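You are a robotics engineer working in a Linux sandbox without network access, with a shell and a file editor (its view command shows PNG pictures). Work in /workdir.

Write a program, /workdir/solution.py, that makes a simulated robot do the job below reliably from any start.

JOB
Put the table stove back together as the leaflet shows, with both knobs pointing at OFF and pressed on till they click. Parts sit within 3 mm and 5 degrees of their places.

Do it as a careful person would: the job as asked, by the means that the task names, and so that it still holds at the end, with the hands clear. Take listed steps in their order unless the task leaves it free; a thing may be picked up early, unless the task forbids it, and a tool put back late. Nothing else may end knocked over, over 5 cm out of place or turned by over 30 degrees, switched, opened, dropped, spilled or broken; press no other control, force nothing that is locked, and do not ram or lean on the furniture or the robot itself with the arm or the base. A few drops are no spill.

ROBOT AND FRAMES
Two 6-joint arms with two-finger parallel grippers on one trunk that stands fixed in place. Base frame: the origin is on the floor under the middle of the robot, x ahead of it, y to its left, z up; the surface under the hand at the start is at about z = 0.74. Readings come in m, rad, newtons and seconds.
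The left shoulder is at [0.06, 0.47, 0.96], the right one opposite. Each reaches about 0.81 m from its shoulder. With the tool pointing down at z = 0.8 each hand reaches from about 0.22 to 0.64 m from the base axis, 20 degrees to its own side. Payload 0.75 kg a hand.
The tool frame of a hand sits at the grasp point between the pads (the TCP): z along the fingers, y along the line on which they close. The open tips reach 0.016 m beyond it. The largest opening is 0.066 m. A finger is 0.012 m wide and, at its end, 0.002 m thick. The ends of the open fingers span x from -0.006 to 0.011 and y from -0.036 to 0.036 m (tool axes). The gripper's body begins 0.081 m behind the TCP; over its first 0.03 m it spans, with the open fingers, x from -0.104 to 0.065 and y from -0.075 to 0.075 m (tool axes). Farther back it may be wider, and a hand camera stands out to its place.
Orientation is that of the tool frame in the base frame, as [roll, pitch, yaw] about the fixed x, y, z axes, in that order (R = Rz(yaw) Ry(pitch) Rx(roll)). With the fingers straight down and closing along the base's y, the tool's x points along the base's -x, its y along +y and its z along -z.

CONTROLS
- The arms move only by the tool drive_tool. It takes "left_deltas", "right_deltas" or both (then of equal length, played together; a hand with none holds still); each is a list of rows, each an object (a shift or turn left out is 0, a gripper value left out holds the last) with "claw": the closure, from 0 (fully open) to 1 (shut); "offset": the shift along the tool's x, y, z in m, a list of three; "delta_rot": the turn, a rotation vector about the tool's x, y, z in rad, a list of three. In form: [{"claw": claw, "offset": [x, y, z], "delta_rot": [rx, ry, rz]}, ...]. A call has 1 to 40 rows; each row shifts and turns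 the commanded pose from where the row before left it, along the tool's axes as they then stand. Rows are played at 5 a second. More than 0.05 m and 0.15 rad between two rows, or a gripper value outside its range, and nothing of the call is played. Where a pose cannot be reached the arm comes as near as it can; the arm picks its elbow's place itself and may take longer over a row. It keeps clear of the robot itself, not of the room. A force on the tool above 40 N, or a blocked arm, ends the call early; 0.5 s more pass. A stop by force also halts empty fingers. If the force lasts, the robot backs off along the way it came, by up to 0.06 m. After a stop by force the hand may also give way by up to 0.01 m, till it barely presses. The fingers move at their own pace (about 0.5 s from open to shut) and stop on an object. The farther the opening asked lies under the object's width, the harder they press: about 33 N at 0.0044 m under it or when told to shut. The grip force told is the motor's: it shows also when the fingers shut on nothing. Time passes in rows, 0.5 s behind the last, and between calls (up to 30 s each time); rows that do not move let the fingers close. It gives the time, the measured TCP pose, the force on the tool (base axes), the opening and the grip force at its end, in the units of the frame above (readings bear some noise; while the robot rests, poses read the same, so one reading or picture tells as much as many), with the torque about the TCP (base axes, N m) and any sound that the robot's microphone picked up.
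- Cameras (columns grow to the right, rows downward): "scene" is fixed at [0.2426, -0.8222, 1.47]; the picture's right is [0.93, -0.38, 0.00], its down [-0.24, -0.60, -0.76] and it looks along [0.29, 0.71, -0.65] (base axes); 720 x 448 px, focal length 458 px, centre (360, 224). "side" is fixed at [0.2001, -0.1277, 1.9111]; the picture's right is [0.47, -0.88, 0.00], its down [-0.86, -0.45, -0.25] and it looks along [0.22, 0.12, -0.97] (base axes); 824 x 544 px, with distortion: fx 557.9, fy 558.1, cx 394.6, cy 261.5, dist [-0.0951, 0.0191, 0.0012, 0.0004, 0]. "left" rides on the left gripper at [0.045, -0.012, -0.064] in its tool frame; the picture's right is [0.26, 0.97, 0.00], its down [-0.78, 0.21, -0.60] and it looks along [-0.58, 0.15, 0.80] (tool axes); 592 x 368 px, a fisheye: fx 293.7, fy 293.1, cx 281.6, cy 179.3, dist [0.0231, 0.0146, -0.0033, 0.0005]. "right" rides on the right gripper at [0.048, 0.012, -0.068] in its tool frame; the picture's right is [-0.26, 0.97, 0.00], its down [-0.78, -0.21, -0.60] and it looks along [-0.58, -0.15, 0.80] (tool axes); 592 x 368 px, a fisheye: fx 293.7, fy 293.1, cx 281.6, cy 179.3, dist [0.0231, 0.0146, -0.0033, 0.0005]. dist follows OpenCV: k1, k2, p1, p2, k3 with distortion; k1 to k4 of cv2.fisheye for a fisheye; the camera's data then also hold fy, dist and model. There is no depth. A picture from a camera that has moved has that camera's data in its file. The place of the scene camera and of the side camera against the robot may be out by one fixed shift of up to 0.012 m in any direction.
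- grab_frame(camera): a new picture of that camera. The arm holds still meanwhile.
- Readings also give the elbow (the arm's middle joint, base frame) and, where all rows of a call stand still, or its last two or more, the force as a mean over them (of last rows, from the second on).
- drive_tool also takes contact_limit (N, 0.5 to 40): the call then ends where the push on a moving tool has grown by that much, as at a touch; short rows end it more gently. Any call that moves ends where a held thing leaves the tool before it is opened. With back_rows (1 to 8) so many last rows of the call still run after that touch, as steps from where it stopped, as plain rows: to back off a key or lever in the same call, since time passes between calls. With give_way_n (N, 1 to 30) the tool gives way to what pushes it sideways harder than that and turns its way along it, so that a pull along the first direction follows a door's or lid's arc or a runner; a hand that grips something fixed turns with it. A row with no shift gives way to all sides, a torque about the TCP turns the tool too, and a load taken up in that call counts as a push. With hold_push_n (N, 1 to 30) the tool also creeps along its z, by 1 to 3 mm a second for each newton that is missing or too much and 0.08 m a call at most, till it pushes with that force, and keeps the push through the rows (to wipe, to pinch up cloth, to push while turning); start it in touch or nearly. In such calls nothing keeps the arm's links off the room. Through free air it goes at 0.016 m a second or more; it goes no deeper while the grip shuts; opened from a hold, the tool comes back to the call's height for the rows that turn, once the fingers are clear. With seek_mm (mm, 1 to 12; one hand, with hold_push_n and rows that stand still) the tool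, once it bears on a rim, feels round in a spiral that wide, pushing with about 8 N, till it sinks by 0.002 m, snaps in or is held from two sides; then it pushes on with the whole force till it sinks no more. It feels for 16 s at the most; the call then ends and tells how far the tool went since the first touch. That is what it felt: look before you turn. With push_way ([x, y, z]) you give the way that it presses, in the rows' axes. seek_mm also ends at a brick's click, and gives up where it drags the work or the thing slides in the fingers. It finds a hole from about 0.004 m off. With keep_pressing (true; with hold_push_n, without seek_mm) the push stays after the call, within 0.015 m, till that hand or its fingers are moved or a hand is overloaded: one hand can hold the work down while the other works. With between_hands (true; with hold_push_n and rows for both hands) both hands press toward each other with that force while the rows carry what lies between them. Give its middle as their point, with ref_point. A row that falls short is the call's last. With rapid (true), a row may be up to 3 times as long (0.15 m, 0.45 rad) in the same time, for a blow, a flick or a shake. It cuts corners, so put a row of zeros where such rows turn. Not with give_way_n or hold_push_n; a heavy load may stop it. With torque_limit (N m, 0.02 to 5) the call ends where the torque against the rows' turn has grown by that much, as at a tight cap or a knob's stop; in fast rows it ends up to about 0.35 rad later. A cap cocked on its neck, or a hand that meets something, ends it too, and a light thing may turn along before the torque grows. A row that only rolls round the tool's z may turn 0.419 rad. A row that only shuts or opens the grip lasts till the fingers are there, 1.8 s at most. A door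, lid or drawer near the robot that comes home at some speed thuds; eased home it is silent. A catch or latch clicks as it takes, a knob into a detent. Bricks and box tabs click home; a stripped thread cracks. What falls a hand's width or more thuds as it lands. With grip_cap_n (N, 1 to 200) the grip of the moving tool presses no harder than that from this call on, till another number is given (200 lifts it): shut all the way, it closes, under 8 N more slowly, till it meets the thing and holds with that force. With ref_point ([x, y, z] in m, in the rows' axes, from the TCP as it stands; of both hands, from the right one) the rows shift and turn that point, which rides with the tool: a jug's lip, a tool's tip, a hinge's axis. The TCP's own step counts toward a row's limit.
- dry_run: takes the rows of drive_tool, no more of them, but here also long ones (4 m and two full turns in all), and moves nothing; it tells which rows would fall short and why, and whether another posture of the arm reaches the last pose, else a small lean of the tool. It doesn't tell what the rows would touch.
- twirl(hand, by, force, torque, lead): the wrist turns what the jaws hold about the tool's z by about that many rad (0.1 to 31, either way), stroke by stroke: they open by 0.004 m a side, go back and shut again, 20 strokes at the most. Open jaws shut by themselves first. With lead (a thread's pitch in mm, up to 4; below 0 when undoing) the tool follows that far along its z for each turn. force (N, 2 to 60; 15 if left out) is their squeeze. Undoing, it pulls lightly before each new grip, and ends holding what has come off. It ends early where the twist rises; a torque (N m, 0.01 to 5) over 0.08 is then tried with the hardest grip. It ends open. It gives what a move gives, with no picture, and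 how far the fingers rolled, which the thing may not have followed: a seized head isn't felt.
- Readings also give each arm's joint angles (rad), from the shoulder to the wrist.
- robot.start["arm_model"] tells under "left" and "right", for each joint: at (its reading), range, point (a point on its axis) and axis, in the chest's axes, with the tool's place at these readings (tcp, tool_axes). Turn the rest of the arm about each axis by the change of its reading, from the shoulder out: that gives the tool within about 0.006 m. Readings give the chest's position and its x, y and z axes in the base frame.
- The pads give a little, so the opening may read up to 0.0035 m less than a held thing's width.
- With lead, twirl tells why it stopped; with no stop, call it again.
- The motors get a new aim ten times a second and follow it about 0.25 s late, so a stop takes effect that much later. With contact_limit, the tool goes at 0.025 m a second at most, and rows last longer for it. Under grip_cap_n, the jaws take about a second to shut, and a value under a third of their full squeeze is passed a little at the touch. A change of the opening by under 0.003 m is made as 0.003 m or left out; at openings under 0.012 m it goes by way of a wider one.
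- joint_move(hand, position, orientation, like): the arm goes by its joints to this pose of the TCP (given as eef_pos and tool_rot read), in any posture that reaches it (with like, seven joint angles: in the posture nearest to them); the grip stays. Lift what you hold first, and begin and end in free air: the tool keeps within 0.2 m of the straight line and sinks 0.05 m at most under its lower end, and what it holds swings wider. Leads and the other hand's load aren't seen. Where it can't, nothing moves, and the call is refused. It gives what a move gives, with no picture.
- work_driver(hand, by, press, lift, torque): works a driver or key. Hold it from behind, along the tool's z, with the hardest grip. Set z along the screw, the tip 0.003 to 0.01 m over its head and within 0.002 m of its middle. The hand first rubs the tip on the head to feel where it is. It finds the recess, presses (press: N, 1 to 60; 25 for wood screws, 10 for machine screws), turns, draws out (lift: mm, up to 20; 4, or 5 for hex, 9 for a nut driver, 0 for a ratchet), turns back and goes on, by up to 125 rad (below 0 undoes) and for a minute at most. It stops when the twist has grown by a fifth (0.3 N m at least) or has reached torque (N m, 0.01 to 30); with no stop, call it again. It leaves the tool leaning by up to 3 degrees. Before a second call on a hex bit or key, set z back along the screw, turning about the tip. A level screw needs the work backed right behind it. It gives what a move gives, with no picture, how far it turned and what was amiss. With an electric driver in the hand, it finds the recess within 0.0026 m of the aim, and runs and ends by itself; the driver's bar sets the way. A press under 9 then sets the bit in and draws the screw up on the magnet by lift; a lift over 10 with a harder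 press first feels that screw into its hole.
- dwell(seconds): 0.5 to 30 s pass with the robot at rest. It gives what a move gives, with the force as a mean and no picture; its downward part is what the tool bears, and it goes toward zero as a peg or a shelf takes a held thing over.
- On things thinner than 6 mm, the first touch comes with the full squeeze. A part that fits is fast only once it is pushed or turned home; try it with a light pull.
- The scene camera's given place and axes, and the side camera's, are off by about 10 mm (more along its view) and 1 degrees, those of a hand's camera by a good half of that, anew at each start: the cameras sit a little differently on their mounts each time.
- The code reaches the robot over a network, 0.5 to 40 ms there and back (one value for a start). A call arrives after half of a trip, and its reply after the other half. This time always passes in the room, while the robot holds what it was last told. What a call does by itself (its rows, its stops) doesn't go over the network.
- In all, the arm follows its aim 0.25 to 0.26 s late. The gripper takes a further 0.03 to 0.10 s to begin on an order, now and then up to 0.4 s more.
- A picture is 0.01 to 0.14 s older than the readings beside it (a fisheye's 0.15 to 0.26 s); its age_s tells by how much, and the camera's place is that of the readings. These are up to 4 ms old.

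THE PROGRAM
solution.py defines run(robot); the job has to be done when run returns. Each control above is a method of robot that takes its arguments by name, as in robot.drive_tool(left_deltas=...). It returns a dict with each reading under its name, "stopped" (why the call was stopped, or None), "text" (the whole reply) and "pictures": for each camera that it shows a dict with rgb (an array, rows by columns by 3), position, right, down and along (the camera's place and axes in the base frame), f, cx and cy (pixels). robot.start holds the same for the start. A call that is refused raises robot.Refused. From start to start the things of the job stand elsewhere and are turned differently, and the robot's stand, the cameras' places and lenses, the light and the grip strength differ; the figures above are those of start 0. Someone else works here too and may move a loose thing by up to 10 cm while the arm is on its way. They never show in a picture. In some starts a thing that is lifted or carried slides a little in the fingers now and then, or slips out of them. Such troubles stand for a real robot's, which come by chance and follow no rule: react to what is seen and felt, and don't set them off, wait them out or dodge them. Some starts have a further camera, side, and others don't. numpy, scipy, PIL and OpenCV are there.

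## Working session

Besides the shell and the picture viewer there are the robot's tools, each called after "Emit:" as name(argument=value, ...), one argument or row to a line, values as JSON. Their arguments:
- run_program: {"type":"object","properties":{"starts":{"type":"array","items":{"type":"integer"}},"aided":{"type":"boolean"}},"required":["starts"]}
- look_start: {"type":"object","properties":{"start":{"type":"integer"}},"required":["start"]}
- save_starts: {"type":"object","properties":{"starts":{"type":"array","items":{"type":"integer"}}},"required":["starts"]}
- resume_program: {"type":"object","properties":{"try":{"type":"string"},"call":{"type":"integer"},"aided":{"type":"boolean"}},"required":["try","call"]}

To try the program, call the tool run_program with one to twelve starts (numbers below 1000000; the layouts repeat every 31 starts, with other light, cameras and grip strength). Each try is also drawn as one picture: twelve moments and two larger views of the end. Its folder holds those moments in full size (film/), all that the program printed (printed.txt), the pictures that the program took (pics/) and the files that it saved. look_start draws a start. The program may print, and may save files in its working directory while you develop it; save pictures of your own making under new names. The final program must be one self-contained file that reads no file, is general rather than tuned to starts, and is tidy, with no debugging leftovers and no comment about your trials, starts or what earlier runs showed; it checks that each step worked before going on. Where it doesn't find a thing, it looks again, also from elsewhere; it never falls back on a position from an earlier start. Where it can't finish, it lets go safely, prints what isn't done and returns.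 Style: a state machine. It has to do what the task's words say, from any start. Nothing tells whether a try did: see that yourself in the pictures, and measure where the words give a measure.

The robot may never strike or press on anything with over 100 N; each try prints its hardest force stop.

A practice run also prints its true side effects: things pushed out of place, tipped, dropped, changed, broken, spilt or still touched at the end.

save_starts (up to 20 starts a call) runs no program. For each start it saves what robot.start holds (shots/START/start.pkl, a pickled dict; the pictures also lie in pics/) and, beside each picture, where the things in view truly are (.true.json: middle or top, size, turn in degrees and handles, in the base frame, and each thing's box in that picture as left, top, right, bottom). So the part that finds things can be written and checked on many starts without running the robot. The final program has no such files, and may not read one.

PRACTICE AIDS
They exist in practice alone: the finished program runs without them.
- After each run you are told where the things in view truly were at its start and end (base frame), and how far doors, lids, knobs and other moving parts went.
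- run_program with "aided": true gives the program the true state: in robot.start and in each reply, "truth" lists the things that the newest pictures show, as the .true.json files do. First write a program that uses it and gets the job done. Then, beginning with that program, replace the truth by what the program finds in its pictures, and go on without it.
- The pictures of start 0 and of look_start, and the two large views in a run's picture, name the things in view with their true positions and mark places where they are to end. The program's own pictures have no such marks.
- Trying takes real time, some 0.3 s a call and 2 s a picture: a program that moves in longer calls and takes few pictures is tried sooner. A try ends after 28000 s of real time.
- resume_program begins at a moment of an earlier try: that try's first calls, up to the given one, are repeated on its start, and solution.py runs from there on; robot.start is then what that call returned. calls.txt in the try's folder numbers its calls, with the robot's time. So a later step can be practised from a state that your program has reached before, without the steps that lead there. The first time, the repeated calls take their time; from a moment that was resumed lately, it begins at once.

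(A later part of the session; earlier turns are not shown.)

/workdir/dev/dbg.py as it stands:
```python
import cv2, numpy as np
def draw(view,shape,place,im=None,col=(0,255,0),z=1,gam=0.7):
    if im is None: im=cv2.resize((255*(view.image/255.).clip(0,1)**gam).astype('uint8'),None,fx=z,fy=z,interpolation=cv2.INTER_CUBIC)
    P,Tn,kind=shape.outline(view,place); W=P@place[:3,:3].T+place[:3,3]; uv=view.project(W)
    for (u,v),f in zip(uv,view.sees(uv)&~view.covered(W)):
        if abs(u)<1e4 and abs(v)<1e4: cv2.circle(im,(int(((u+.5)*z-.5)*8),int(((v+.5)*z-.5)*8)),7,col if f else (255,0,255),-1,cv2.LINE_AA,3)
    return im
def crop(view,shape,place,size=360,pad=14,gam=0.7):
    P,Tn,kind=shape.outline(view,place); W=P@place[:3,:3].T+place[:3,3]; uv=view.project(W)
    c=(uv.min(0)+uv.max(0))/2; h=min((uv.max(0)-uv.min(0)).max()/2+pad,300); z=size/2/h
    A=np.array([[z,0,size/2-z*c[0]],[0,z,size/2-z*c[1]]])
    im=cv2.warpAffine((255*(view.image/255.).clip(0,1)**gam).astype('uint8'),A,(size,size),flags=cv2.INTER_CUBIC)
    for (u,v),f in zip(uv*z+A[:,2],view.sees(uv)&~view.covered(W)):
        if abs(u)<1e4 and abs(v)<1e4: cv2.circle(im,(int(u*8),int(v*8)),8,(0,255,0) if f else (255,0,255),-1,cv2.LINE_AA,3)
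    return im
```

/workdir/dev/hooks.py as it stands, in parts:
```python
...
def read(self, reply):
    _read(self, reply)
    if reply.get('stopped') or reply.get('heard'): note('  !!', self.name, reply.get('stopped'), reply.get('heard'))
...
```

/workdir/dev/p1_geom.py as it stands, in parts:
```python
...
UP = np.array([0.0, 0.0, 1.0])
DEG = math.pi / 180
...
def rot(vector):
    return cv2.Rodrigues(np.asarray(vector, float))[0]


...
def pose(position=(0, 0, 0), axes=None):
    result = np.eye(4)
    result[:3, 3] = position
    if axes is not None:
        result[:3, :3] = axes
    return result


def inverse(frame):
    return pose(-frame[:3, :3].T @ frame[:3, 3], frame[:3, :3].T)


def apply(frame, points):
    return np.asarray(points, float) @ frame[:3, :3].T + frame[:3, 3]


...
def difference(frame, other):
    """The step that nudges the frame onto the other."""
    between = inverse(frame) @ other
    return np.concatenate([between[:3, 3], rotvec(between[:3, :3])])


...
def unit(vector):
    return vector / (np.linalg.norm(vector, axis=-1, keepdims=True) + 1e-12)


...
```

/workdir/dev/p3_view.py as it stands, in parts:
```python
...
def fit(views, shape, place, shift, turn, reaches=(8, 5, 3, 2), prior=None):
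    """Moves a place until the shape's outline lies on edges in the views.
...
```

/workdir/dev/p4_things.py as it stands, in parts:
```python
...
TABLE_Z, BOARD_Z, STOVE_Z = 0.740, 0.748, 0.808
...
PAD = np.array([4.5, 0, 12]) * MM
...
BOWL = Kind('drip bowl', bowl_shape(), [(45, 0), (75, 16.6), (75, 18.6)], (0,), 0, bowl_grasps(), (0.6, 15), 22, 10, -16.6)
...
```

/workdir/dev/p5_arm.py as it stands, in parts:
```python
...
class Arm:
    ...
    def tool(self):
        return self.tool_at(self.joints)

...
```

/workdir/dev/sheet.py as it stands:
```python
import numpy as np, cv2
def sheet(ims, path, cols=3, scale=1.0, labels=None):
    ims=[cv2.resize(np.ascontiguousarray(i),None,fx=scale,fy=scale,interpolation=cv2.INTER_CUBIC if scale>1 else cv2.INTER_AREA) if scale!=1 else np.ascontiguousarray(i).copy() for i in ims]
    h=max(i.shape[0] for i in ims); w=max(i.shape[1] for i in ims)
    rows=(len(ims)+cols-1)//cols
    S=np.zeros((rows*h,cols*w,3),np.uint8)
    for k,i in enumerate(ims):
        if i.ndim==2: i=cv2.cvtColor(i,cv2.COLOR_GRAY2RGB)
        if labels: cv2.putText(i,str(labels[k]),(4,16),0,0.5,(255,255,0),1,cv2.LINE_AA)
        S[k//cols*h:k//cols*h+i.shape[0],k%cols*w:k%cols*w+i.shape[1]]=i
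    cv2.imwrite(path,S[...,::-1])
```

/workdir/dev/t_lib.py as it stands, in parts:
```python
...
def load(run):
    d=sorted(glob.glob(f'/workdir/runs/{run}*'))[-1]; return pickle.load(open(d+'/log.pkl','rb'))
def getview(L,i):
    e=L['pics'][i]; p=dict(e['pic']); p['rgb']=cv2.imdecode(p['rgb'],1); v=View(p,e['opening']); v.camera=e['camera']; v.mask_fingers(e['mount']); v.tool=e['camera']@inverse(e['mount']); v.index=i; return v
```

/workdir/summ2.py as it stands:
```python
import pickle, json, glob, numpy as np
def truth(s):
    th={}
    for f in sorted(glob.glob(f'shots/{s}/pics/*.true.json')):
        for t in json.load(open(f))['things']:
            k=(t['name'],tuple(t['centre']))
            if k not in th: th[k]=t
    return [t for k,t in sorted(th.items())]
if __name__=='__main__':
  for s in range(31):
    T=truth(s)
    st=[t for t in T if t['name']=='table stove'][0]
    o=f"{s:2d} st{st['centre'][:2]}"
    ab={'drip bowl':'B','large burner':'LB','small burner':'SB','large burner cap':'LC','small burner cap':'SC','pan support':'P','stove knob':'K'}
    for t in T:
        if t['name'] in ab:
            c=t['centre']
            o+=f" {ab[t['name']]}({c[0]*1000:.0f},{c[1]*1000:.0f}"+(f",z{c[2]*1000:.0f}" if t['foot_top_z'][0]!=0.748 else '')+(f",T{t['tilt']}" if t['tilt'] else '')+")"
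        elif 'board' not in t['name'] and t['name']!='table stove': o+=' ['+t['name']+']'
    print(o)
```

View /tmp/a.png

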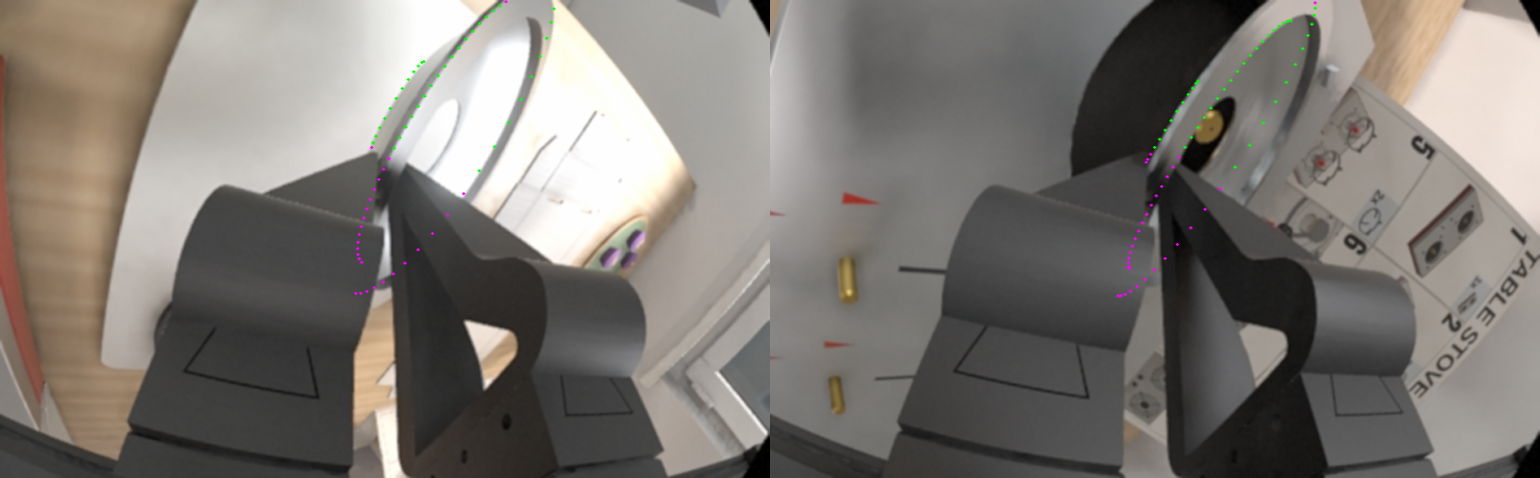

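```bash
cd /workdir/dev; cat > t1.py <<'E'
exec(open('/workdir/dev/t_lib.py').read())
L=load('019_start0'); ims=[]
for i in (23,24):
    v=getview(L,i); tool=v.tool; T=L['pics'][i]['truth']
    st=pose([.51,0,STOVE_Z]); W=L['stove']@inverse(st)
    t=max((t for t in T if t['name']=='drip bowl'),key=lambda t:t['centre'][2]); c=apply(W,t['centre']); print(t,apply(inverse(tool),c)*1e3, 'tool z',tool[:3,2]*100)
    pads=apply(tool,PAD); d=unit((c-pads)*[1,1,0]); ax=rot(np.cross(UP,d)*t['tilt']*DEG); P=pose(c-ax@BOWL.middle,ax)
    f=fit([v],BOWL.shape,P,.002,.03,(10,7,5,4,3,2,2)); print(f.quality,f.met,difference(P,f.place)*1e3,apply(inverse(f.place)@tool,[.0046,0,.016])*1e3,tool[:3,:3].T@f.place[:3,2]*100)
    ims.append(draw(v,BOWL.shape,f.place,draw(v,BOWL.shape,P,z=1.3,col=(255,0,0)),z=1.3))
sheet(ims,'/tmp/a.png',cols=2)
E
python t1.py
```

```text
{'name': 'drip bowl', 'centre': [0.355, 0.423, 0.834], 'size': [0.15, 0.15, 0.019], 'yaw': 87.0, 'tilt': 28, 'foot_top_z': [0.786, 0.882]} [-3.9 33.1 62.4] tool z [ -6.9  41.2 -90.9]
0.7945205479452054 58 [ -2.2  -0.7  -0.2  -2.4 -41.8  -0. ] [  3.1 -56.9  10.7] [ -4.4  79.7 -60.3]
{'name': 'drip bowl', 'centre': [0.533, 0.118, 0.823], 'size': [0.15, 0.15, 0.019], 'yaw': 10.0, 'tilt': 17, 'foot_top_z': [0.791, 0.855]} [ 1.1 33.5 62.6] tool z [ 53.7  19.6 -82. ]
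0.6712328767123288 49 [-1.7 -0.5  1.1 47.8  1.5 -0. ] [-53.5 -15.1  11.2] [ -6.1  77.6 -62.8]
```

View /tmp/a.png

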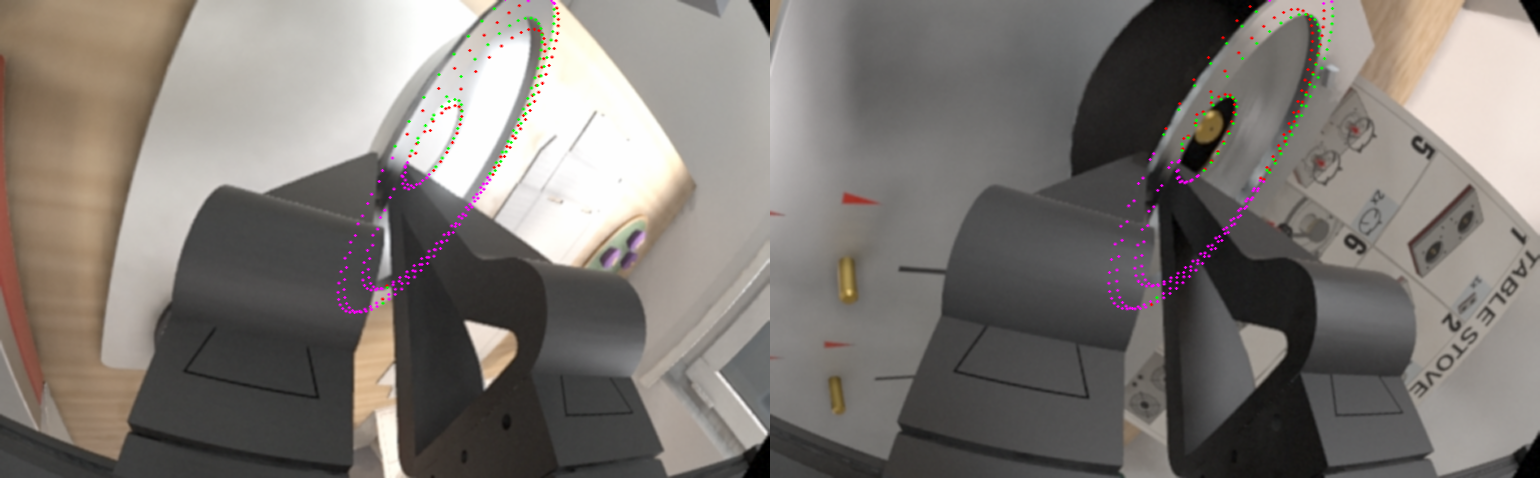

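```bash
cd /workdir/dev; ls -la; wc -l p*.py hooks.py; cat mk.sh
```

```text
total 488
drwxr-xr-x 2 agent agent   4096 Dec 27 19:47 .
drwxr-xr-x 8 agent agent   4096 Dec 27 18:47 ..
-rw-r--r-- 1 agent agent   1675 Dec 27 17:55 base0.py
-rw-r--r-- 1 agent agent   1655 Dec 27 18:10 bundle.py
-rw-r--r-- 1 agent agent   1804 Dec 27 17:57 cam0.py
-rw-r--r-- 1 agent agent   1137 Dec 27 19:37 dbg.py
-rw-r--r-- 1 agent agent   1476 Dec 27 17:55 ex1.py
-rw-r--r-- 1 agent agent   1415 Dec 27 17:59 ex2.py
-rw-r--r-- 1 agent agent   1958 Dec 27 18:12 ex3.py
-rw-r--r-- 1 agent agent   1074 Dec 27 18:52 ex4.py
-rw-r--r-- 1 agent agent   1108 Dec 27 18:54 ex5.py
-rw-r--r-- 1 agent agent   3020 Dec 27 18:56 ex6.py
-rw-r--r-- 1 agent agent   6556 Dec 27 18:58 ex7.py
-rw-r--r-- 1 agent agent   2391 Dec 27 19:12 ex8.py
-rw-r--r-- 1 agent agent   3186 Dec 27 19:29 ex9.py
-rw-r--r-- 1 agent agent   2260 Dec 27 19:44 hooks.py
-rw-r--r-- 1 agent agent   3098 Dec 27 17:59 k0.py
-rw-r--r-- 1 agent agent   1423 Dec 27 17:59 kin0.py
-rwxr-xr-x 1 agent agent    326 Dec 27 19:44 mk.sh
-rw-r--r-- 1 agent agent  10425 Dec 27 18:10 mounts.pkl
-rw-r--r-- 1 agent agent  10425 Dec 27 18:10 mounts2.pkl
-rw-r--r-- 1 agent agent   2697 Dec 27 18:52 p1_geom.py
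-rw-r--r-- 1 agent agent   6103 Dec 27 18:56 p2_shape.py
-rw-r--r-- 1 agent agent  10595 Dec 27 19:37 p3_view.py
-rw-r--r-- 1 agent agent   2322 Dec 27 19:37 p4_old.py
-rw-r--r-- 1 agent agent   8351 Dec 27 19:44 p4_things.py
-rw-r--r-- 1 agent agent   9583 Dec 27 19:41 p5_arm.py
-rw-r--r-- 1 agent agent   4328 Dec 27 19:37 p6_old.py
-rw-r--r-- 1 agent agent   8010 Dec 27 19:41 p6_room.py
-rw-r--r-- 1 agent agent   6475 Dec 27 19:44 p7_find.py
-rw-r--r-- 1 agent agent  18214 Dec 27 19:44 p8_job.py
-rw-r--r-- 1 agent agent    697 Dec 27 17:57 sheet.py
-rw-r--r-- 1 agent agent    834 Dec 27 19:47 show.py
-rw-r--r-- 1 agent agent 218106 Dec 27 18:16 stovefit.pkl
-rw-r--r-- 1 agent agent    791 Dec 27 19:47 t1.py
-rw-r--r-- 1 agent agent   1646 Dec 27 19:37 t_det.py
-rw-r--r-- 1 agent agent   3599 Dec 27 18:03 t_fing.py
-rw-r--r-- 1 agent agent   2192 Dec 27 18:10 t_fing2.py
-rw-r--r-- 1 agent agent   1915 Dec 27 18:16 t_kin.py
-rw-r--r-- 1 agent agent   3291 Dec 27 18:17 t_kin2.py
-rw-r--r-- 1 agent agent   2217 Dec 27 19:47 t_lib.py
-rw-r--r-- 1 agent agent    530 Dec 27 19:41 t_plan.py
-rw-r--r-- 1 agent agent   4153 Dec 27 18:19 t_shapes.py
-rw-r--r-- 1 agent agent   2920 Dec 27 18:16 t_stove.py
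-rw-r--r-- 1 agent agent   5720 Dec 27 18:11 v0.py
-rw-r--r-- 1 agent agent   5434 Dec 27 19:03 x0.py
  107 p1_geom.py
   99 p2_shape.py
  201 p3_view.py
   64 p4_old.py
  185 p4_things.py
  178 p5_arm.py
   81 p6_old.py
  141 p6_room.py
  119 p7_find.py
  357 p8_job.py
   38 hooks.py
 1570 total
#!/bin/bash
# mk.sh dev | final [extra files]
cd /workdir/dev; M="p1_geom.py p2_shape.py p3_view.py p4_things.py p5_arm.py p6_room.py p7_find.py p8_job.py"
if [ "$1" = final ]; then cat p0_head.py $M | grep -v '#dbg$' > ../solution.py; else shift; cat $M hooks.py "$@" > ../solution.py; fi
python -m py_compile ../solution.py
```

```bash
cd /workdir/dev; cat p1_geom.py p2_shape.py p3_view.py
```

```text
import itertools
import math

import cv2
import numpy as np
from scipy.spatial.transform import Rotation

# ---------------------------------------------------------------------------
# Poses: 4 x 4 matrices, lengths in metres, angles in radians
# ---------------------------------------------------------------------------

UP = np.array([0.0, 0.0, 1.0])
DEG = math.pi / 180
MM = 0.001


def rot(vector):
    return cv2.Rodrigues(np.asarray(vector, float))[0]


def rotvec(matrix):
    return Rotation.from_matrix(matrix).as_rotvec()


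def rot_x(angle):
    c, s = math.cos(angle), math.sin(angle)
    return np.array([[1.0, 0, 0], [0, c, -s], [0, s, c]])


def rot_y(angle):
    c, s = math.cos(angle), math.sin(angle)
    return np.array([[c, 0, s], [0, 1.0, 0], [-s, 0, c]])


def rot_z(angle):
    c, s = math.cos(angle), math.sin(angle)
    return np.array([[c, -s, 0], [s, c, 0], [0, 0, 1.0]])


def pose(position=(0, 0, 0), axes=None):
    result = np.eye(4)
    result[:3, 3] = position
    if axes is not None:
        result[:3, :3] = axes
    return result


def inverse(frame):
    return pose(-frame[:3, :3].T @ frame[:3, 3], frame[:3, :3].T)


def apply(frame, points):
    return np.asarray(points, float) @ frame[:3, :3].T + frame[:3, 3]


def nudged(frame, step):
    """The frame shifted by step[:3] and turned by step[3:], both in its own axes."""
    return frame @ pose(step[:3], rot(step[3:]))


def difference(frame, other):
    """The step that nudges the frame onto the other."""
    between = inverse(frame) @ other
    return np.concatenate([between[:3, 3], rotvec(between[:3, :3])])


def shifted(frame, shift):
    return pose(frame[:3, 3] + shift, frame[:3, :3])


def blend(start, end, share):
    turn = rotvec(start[:3, :3].T @ end[:3, :3])
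    return pose(start[:3, 3] + share * (end[:3, 3] - start[:3, 3]), start[:3, :3] @ rot(share * turn))


def norm(vector):
    return float(np.linalg.norm(vector))


def unit(vector):
    return vector / (np.linalg.norm(vector, axis=-1, keepdims=True) + 1e-12)


def wrap(angle, period=2 * math.pi):
    return (angle + period / 2) % period - period / 2


def tilt_of(frame):
    return math.acos(max(-1.0, min(1.0, frame[2, 2])))


def swing(start, end):
    """The shortest turn that takes one direction to another."""
    axis = np.cross(start, end)
    if norm(axis) < 1e-9 and start @ end < 0:
        return rot(unit(np.cross(start, [0.6, 0.7, 0.3])) * math.pi)
    return rot(unit(axis) * math.atan2(norm(axis), start @ end))


def levelled(frame):
    return pose(frame[:3, 3], swing(frame[:3, 2], UP) @ frame[:3, :3])


def yaw_of(frame):
    axes = levelled(frame)
    return math.atan2(axes[1, 0], axes[0, 0])


# ---------------------------------------------------------------------------
# Shapes: the edges by which each thing is known in a picture (sizes in mm)
# ---------------------------------------------------------------------------

NONE, ANY, DARK, LIGHT, GOLD, RED = range(-1, 5)
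CONTRAST = np.array([[0, 0, 0], [0.33, 0.34, 0.33], [-0.33, -0.34, -0.33], [-0.6, -0.4, 1.0], [-1.0, 0.6, 0.4]],
                    np.float32)


class Shape:
    """Points on edges, each with the normals of its two faces and the contrast that it shows."""

    def __init__(self):
        self.table = np.zeros((0, 18))
        self.cylinders = []

    def add(self, points, tangents, face_a, face_b, outward, fillet, rim, crease):
        """rim is the contrast where one face is in view, crease where both are."""
        rows = np.zeros((len(points), 18))
        for k, value in enumerate((points * MM, tangents, face_a, face_b, outward)):
            rows[:, 3 * k:3 * k + 3] = value
        rows[:, 15:] = fillet * MM, rim, crease
        self.table = np.vstack([self.table, rows])

    def circle(self, radius, z, count, facing, rim, crease=NONE, wall=1, fillet=0.0, centre=(0, 0)):
        """The edge between a level face (facing up or down) and a wall that faces out (1) or in (-1)."""
        angle = (np.arange(count) + 0.5) * 2 * math.pi / count
        radial = np.stack([np.cos(angle), np.sin(angle), 0 * angle], 1)
        points = np.array([*centre, z - facing * fillet]) + (radius - wall * fillet) * radial
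        self.add(points, np.cross(UP, radial), facing * UP, wall * radial, wall * radial + facing * UP,
                 fillet, rim, crease)

    def cylinder(self, radius, low, high, count, rim, crease=NONE, fillet=0.0, centre=(0, 0), ends=(1, -1)):
        for facing in ends:
            self.circle(radius, high if facing > 0 else low, count, facing, rim, crease, 1, fillet, centre)
        self.cylinders.append((np.array(centre) * MM, radius * MM, low * MM, high * MM, rim))

    def line(self, start, end, count, face_a, face_b, rim, crease=NONE, fillet=0.0, outward=None):
        start, end, face_a, face_b = (np.array(v, float) for v in (start, end, face_a, face_b))
        share = (np.arange(count)[:, None] + 0.5) / count
        points = start + share * (end - start) - fillet * (face_a + face_b)
        self.add(points, unit(end - start), face_a, face_b, face_a + face_b if outward is None else outward,
                 fillet, rim, crease)

    def mark(self, corners, z, counts, contrast):
        """A flat mark on a level face; its corners run anticlockwise."""
        for k, count in enumerate(counts):
            start, end = np.array([*corners[k], z]), np.array([*corners[(k + 1) % len(corners)], z])
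            self.line(start, end, count, UP, UP, NONE, contrast, outward=np.cross(end - start, UP))

    def plate(self, corners, counts, thickness, heading, contrast, fillet=0.0):
        """An upright plate; its corners (along the heading, up) run anticlockwise."""
        along, across = rot_z(heading)[:, 0], rot_z(heading)[:, 1]
        for k, count in enumerate(counts):
            start, end = (c[0] * along + c[1] * UP for c in (corners[k], corners[(k + 1) % len(corners)]))
            for side in (across, -across):
                half = side * thickness / 2
                self.line(start + half, end + half, count, side, unit(np.cross(across, end - start)), contrast,
                          fillet=fillet)

    def outline(self, view, place):
        """Points, tangents and contrasts of the edges that face the camera; the inside is on the left."""
        table, eye = self.table, apply(inverse(place), view.camera[:3, 3])
        sight = unit(table[:, :3] - eye)
        shown = ((sight * table[:, 6:9]).sum(1) < 0).astype(int) + ((sight * table[:, 9:12]).sum(1) < 0)
        kinds = np.choose(shown, [NONE, table[:, 16], table[:, 17]]).astype(int)
        normal = unit(np.cross(sight, table[:, 3:6]))
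        outward = np.where((shown == 2)[:, None] & (table[:, 15:16] == 0), table[:, 12:15] - table[:, 6:9] * (
            table[:, 12:15] * table[:, 6:9]).sum(1, keepdims=True), table[:, 12:15])
        sign = np.sign((normal * outward).sum(1, keepdims=True))
        bulge = np.where((shown == 1)[:, None], normal * sign, unit(table[:, 12:15]))
        points, tangents, kinds = [table[:, :3] + bulge * table[:, 15:16]], [table[:, 3:6] * sign], [kinds]
        for centre, radius, low, high, rim in self.cylinders:
            toward = eye[:2] - centre
            if norm(toward) > 1.3 * radius and high - low > 5 * MM:
                heights = np.linspace(low + 2 * MM, high - 2 * MM, max(2, round((high - low) / (3 * MM))))
                for side in (1, -1):
                    angle = math.atan2(toward[1], toward[0]) + side * math.acos(radius / norm(toward))
                    points.append(np.array([*centre, 0]) + radius * rot_z(angle)[:, 0] + heights[:, None] * UP)
                    tangents.append(np.tile(side * UP, (len(heights), 1)))
                    kinds.append(np.full(len(heights), rim))
        points, tangents, kinds = np.concatenate(points), np.concatenate(tangents), np.concatenate(kinds)
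        keep = (kinds != NONE) & ~self.hides(points, eye)
        return points[keep], tangents[keep], kinds[keep]

    def hides(self, points, eye, margin=-0.8 * MM):
        """Which points lie behind the shape's cylinders."""
        ray = eye - points
        rise = np.where(abs(ray[:, 2]) < 1e-9, 1e-9, ray[:, 2])
        hidden = np.zeros(len(points), bool)
        for centre, radius, low, high, _ in self.cylinders:
            enter, leave = np.sort([(low - margin - points[:, 2]) / rise, (high + margin - points[:, 2]) / rise], 0)
            enter, leave = np.maximum(enter, 0), np.minimum(leave, 1)
            offset, flat = points[:, :2] - centre, ray[:, :2]
            nearest = np.clip(-(offset * flat).sum(1) / ((flat * flat).sum(1) + 1e-12), enter, leave)
            hidden |= (enter < leave) & (np.linalg.norm(offset + nearest[:, None] * flat, axis=1) < radius + margin)
        return hidden


# ---------------------------------------------------------------------------
# Pictures of the hand cameras, and the fitting of shapes to them
# ---------------------------------------------------------------------------

FINGER_SECTIONS = np.array([  # z, then the spans in x and, from the tip's inner face, in y
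    (16, -0.3, 9.5, 0, 2.1), (-18, -12.7, 16.3, 3.4, 16.8), (-22, -14, 24, 3.8, 22), (-30, -17, 29, 4.6, 28),
    (-44, -22, 30, 6, 34), (-66, -30, 20, 8, 50)]) * MM


def finger_corners(opening, side, depths):
    """The four corners of a finger's section at each of the depths, in the tool frame."""
    spans = [np.interp(-depths, -FINGER_SECTIONS[:, 0], FINGER_SECTIONS[:, k]) for k in range(5)]
    return np.stack([np.stack([spans[x], side * (opening / 2 + spans[y]), spans[0]], 1)
                     for x in (1, 2) for y in (3, 4)], 1)


class Fingers:
    """The outline of the fingers, by which a camera's place on its hand is found."""

    @staticmethod
    def outline(view, _):
        points, tangents = [], []
        for side in (1, -1):
            near, far = (np.array([x, side * view.opening / 2, 0.016]) for x in (0.0095, -0.0003))
            outer = near + [0, side * 0.0021, 0]
            back, inner = np.array([0.2, side * 0.432, -1]), np.array([-0.363, side * 0.1, -1])
            for start, end, count in ((outer + 0.024 * back, outer + 0.001 * back, 14),
                                      (0.88 * near + 0.12 * far, 0.12 * near + 0.88 * far, 6),
                                      (far + 0.002 * inner, far + 0.05 * inner, 16)):
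                points.append(np.linspace(start, end, count))
                tangents.append(np.tile(side * unit(end - start), (count, 1)))
        points = np.concatenate(points)
        return points, np.concatenate(tangents), np.full(len(points), DARK)


class View:
    """One fisheye picture. camera is its pose in the room; clear marks the pixels that may be trusted."""

    def __init__(self, picture, opening):
        self.opening = opening
        self.image = cv2.GaussianBlur(picture['rgb'].astype(np.float32), (0, 0), 0.7)
        self.focal = np.array([picture['f'], picture['fy']])
        self.centre = np.array([picture['cx'], picture['cy']])
        self.lens = np.array(picture['dist'])
        left, _, right = np.linalg.svd(np.array([picture['right'], picture['down'], picture['along']]).T)
        self.camera = pose(picture['position'], left @ right)
        rows, columns = np.mgrid[:self.image.shape[0], :self.image.shape[1]]
        self.field = np.hypot(columns - self.centre[0], rows - self.centre[1]) < 1.1 * self.focal[0]
        self.field[:3] = self.field[-30:] = self.field[:, :3] = self.field[:, -3:] = False
        self.clear = self.field
        self.covers = []
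        self.slopes = {}

    def pixels(self, points):
        """Where points in the camera's frame show."""
        radius = np.hypot(points[..., 0], points[..., 1]) + 1e-12
        angle = np.arctan2(radius, points[..., 2])
        square, k = angle * angle, self.lens
        scale = angle * (1 + square * (k[0] + square * (k[1] + square * (k[2] + square * k[3])))) / radius
        return points[..., :2] * scale[..., None] * self.focal + self.centre

    def project(self, points):
        return self.pixels(apply(inverse(self.camera), points))

    def cells(self, pixels):
        rows, columns = self.clear.shape
        return (np.clip(np.rint(pixels[..., 1]), 0, rows - 1).astype(int),
                np.clip(np.rint(pixels[..., 0]), 0, columns - 1).astype(int))

    def sees(self, pixels):
        return self.clear[self.cells(pixels)]

    def mask_fingers(self, mount):
        mask = np.zeros(self.clear.shape, np.uint8)
        for side in (1, -1):
            corners = finger_corners(self.opening, side, np.arange(0.016, -0.0661, -0.002))
            corners = np.rint(self.pixels(apply(inverse(mount), corners))).astype(np.int32)
            for k in range(len(corners) - 1):
                cv2.fillConvexPoly(mask, cv2.convexHull(corners[k:k + 2].reshape(-1, 2)), 1)
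        self.clear = self.field & (cv2.dilate(mask, np.ones((7, 7), np.uint8)) == 0)

    def covered(self, points):
        """Which points of the room lie behind one of the covers, the other things that are in view."""
        hidden = np.zeros(len(points), bool)
        for shape, place in self.covers:
            back = inverse(place)
            hidden |= shape.hides(apply(back, points), apply(back, self.camera[:3, 3]), 1.5 * MM)
        return hidden

    def pixels_and_normals(self, points, tangents):
        pixels = self.pixels(points)
        along = unit(self.pixels(points + 1e-4 * tangents) - pixels)
        return pixels, np.stack([-along[..., 1], along[..., 0]], -1)

    def edges(self, pixels, normals, kinds, reach):
        """Offsets and strengths of the three best edges of the wanted contrast along each normal."""
        steps = np.arange(-reach - 1.5, reach + 1.6, 0.5)
        lines = pixels[:, None] + steps[None, :, None] * normals[:, None]
        along = np.stack([normals[:, 1], -normals[:, 0]], -1)[:, None]
        profile = sum(cv2.remap(self.image, (lines + aside * along).astype(np.float32), None, cv2.INTER_LINEAR,
                                borderMode=cv2.BORDER_REPLICATE) for aside in (-1.2, 0, 1.2)) / 3
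        slope = (profile[:, 4:] - profile[:, :-4]) / 2
        response = np.where((kinds == ANY)[:, None], np.sqrt((slope * slope).mean(-1)),
                            np.einsum('nkc,nc->nk', slope, CONTRAST[kinds]))
        before, here, after = response[:, :-2], response[:, 1:-1], response[:, 2:]
        peak = (here > before) & (here >= after) & (here > 1.2) & self.sees(lines[:, 3:-3])
        offsets = steps[3:-3] + 0.25 * (before - after) / np.minimum(before - 2 * here + after, -1e-6)
        strengths = np.where(peak, here, 0)
        best = np.argsort(-strengths, 1)[:, :3]
        return np.take_along_axis(np.where(peak, offsets, 0), best, 1), np.take_along_axis(strengths, best, 1)

    def scan(self, outline, places, blur):
        """A quick score of an outline at each of many places in the room."""
        if blur not in self.slopes:
            soft = cv2.GaussianBlur(np.log(self.image + 25), (0, 0), blur) * (blur * 0.3)
            self.slopes[blur] = cv2.Sobel(soft, -1, 1, 0), cv2.Sobel(soft, -1, 0, 1)
        across, down = self.slopes[blur]
        points, tangents, kinds = outline
        scores = []
        for first in range(0, len(places), 1000):
            seen = inverse(self.camera) @ places[first:first + 1000]
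            axes = seen[:, :3, :3].transpose(0, 2, 1)
            pixels, normals = self.pixels_and_normals(points @ axes + seen[:, None, :3, 3], tangents @ axes)
            cells = self.cells(pixels)
            slope = across[cells] * normals[..., :1] + down[cells] * normals[..., 1:]
            response = np.where(kinds == ANY, np.sqrt((slope * slope).mean(-1)), (slope * CONTRAST[kinds]).sum(-1))
            scores.append((response / (abs(response) + 0.2) * self.clear[cells]).mean(1))
        return np.concatenate(scores)


class Fit:
    """A fitted place, the information behind it, and how many of the edges in view were met."""

    def __init__(self, place, information=None, met=0, shown=0, total=1):
        self.place, self.information, self.met = place, information, met
        self.quality, self.shown = met / max(shown, 1), shown / max(total, 1)
        self.score = met / (shown + 15)


def nearest_edges(offsets, strengths, shifts, scale):
    misses = offsets - shifts[:, None]
    weights = strengths / (strengths + 4) * np.sqrt(strengths / (strengths.max(1, keepdims=True) + 1e-6))
    weights = weights / (1 + (misses / scale) ** 2) ** 2
    best = np.arange(len(shifts)), weights.argmax(1)
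    return misses[best], weights[best]


def fit(views, shape, place, shift, turn, reaches=(8, 5, 3, 2), prior=None):
    """Moves a place until the shape's outline lies on edges in the views.

    shift and turn tell how far the truth may be from the prior, along and about the room's axes."""
    prior = place if prior is None else prior
    to_room = np.kron(np.eye(2), prior[:3, :3])
    stiffness = to_room.T @ np.diag(1 / np.concatenate([np.ones(3) * shift, np.ones(3) * turn]) ** 2) @ to_room
    for reach in reaches:
        found, total = [], 0
        for view in views:
            seen = inverse(view.camera) @ place
            points, tangents, kinds = shape.outline(view, place)
            pixels, normals = view.pixels_and_normals(apply(seen, points), tangents @ seen[:3, :3].T)
            use = view.sees(pixels) & ~view.covered(apply(place, points))
            total += len(use)
            if use.sum() >= 4:
                points, pixels, normals = points[use], pixels[use], normals[use]
                moved = view.pixels(apply(seen, points + 1e-5 * np.eye(3)[:, None]))
                gain = ((moved - pixels) * normals).sum(-1).T / 1e-5
                found.append((np.hstack([gain, np.cross(points, gain)]), *view.edges(pixels, normals, kinds[use], reach)))
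        if not found:
            return Fit(place)
        gains, offsets, strengths = (np.concatenate(column) for column in zip(*found))
        step, strain = np.zeros(6), difference(prior, place)
        for scale in (1, 0.7, 0.5, 0.4):
            misses, weights = nearest_edges(offsets, strengths, gains @ step, scale * reach)
            information = (gains.T * weights) @ gains
            step += np.linalg.solve(information + stiffness, (gains.T * weights) @ misses - stiffness @ (strain + step))
        place = nudged(place, step)
    return Fit(place, information, int(((abs(misses) < 1) & (weights > 0.1)).sum()), len(misses), total)



def grid(frame, xs, ys, zs=(0,), yaws=(0,)):
    """The frame, shifted along the room's axes and turned about the vertical in all of these ways."""
    shifts = np.stack(np.meshgrid(xs, ys, zs), -1).reshape(-1, 3)
    places = np.repeat([pose(frame[:3, 3], rot_z(yaw) @ frame[:3, :3]) for yaw in yaws], len(shifts), 0)
    places[:, :3, 3] += np.tile(shifts, (len(yaws), 1))
    return places


def span(reach, step):
    count = round(reach / step)
    return np.arange(-count, count + 1) * step


def peaks(places, scores, count, apart):
    """The best places that lie apart from one another."""
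    found, scores = [], scores.copy()
    while len(found) < count and scores.max() > 0:
        found.append(places[scores.argmax()])
        scores[np.linalg.norm(places[:, :3, 3] - found[-1][:3, 3], axis=1) < apart] = 0
    return found
```

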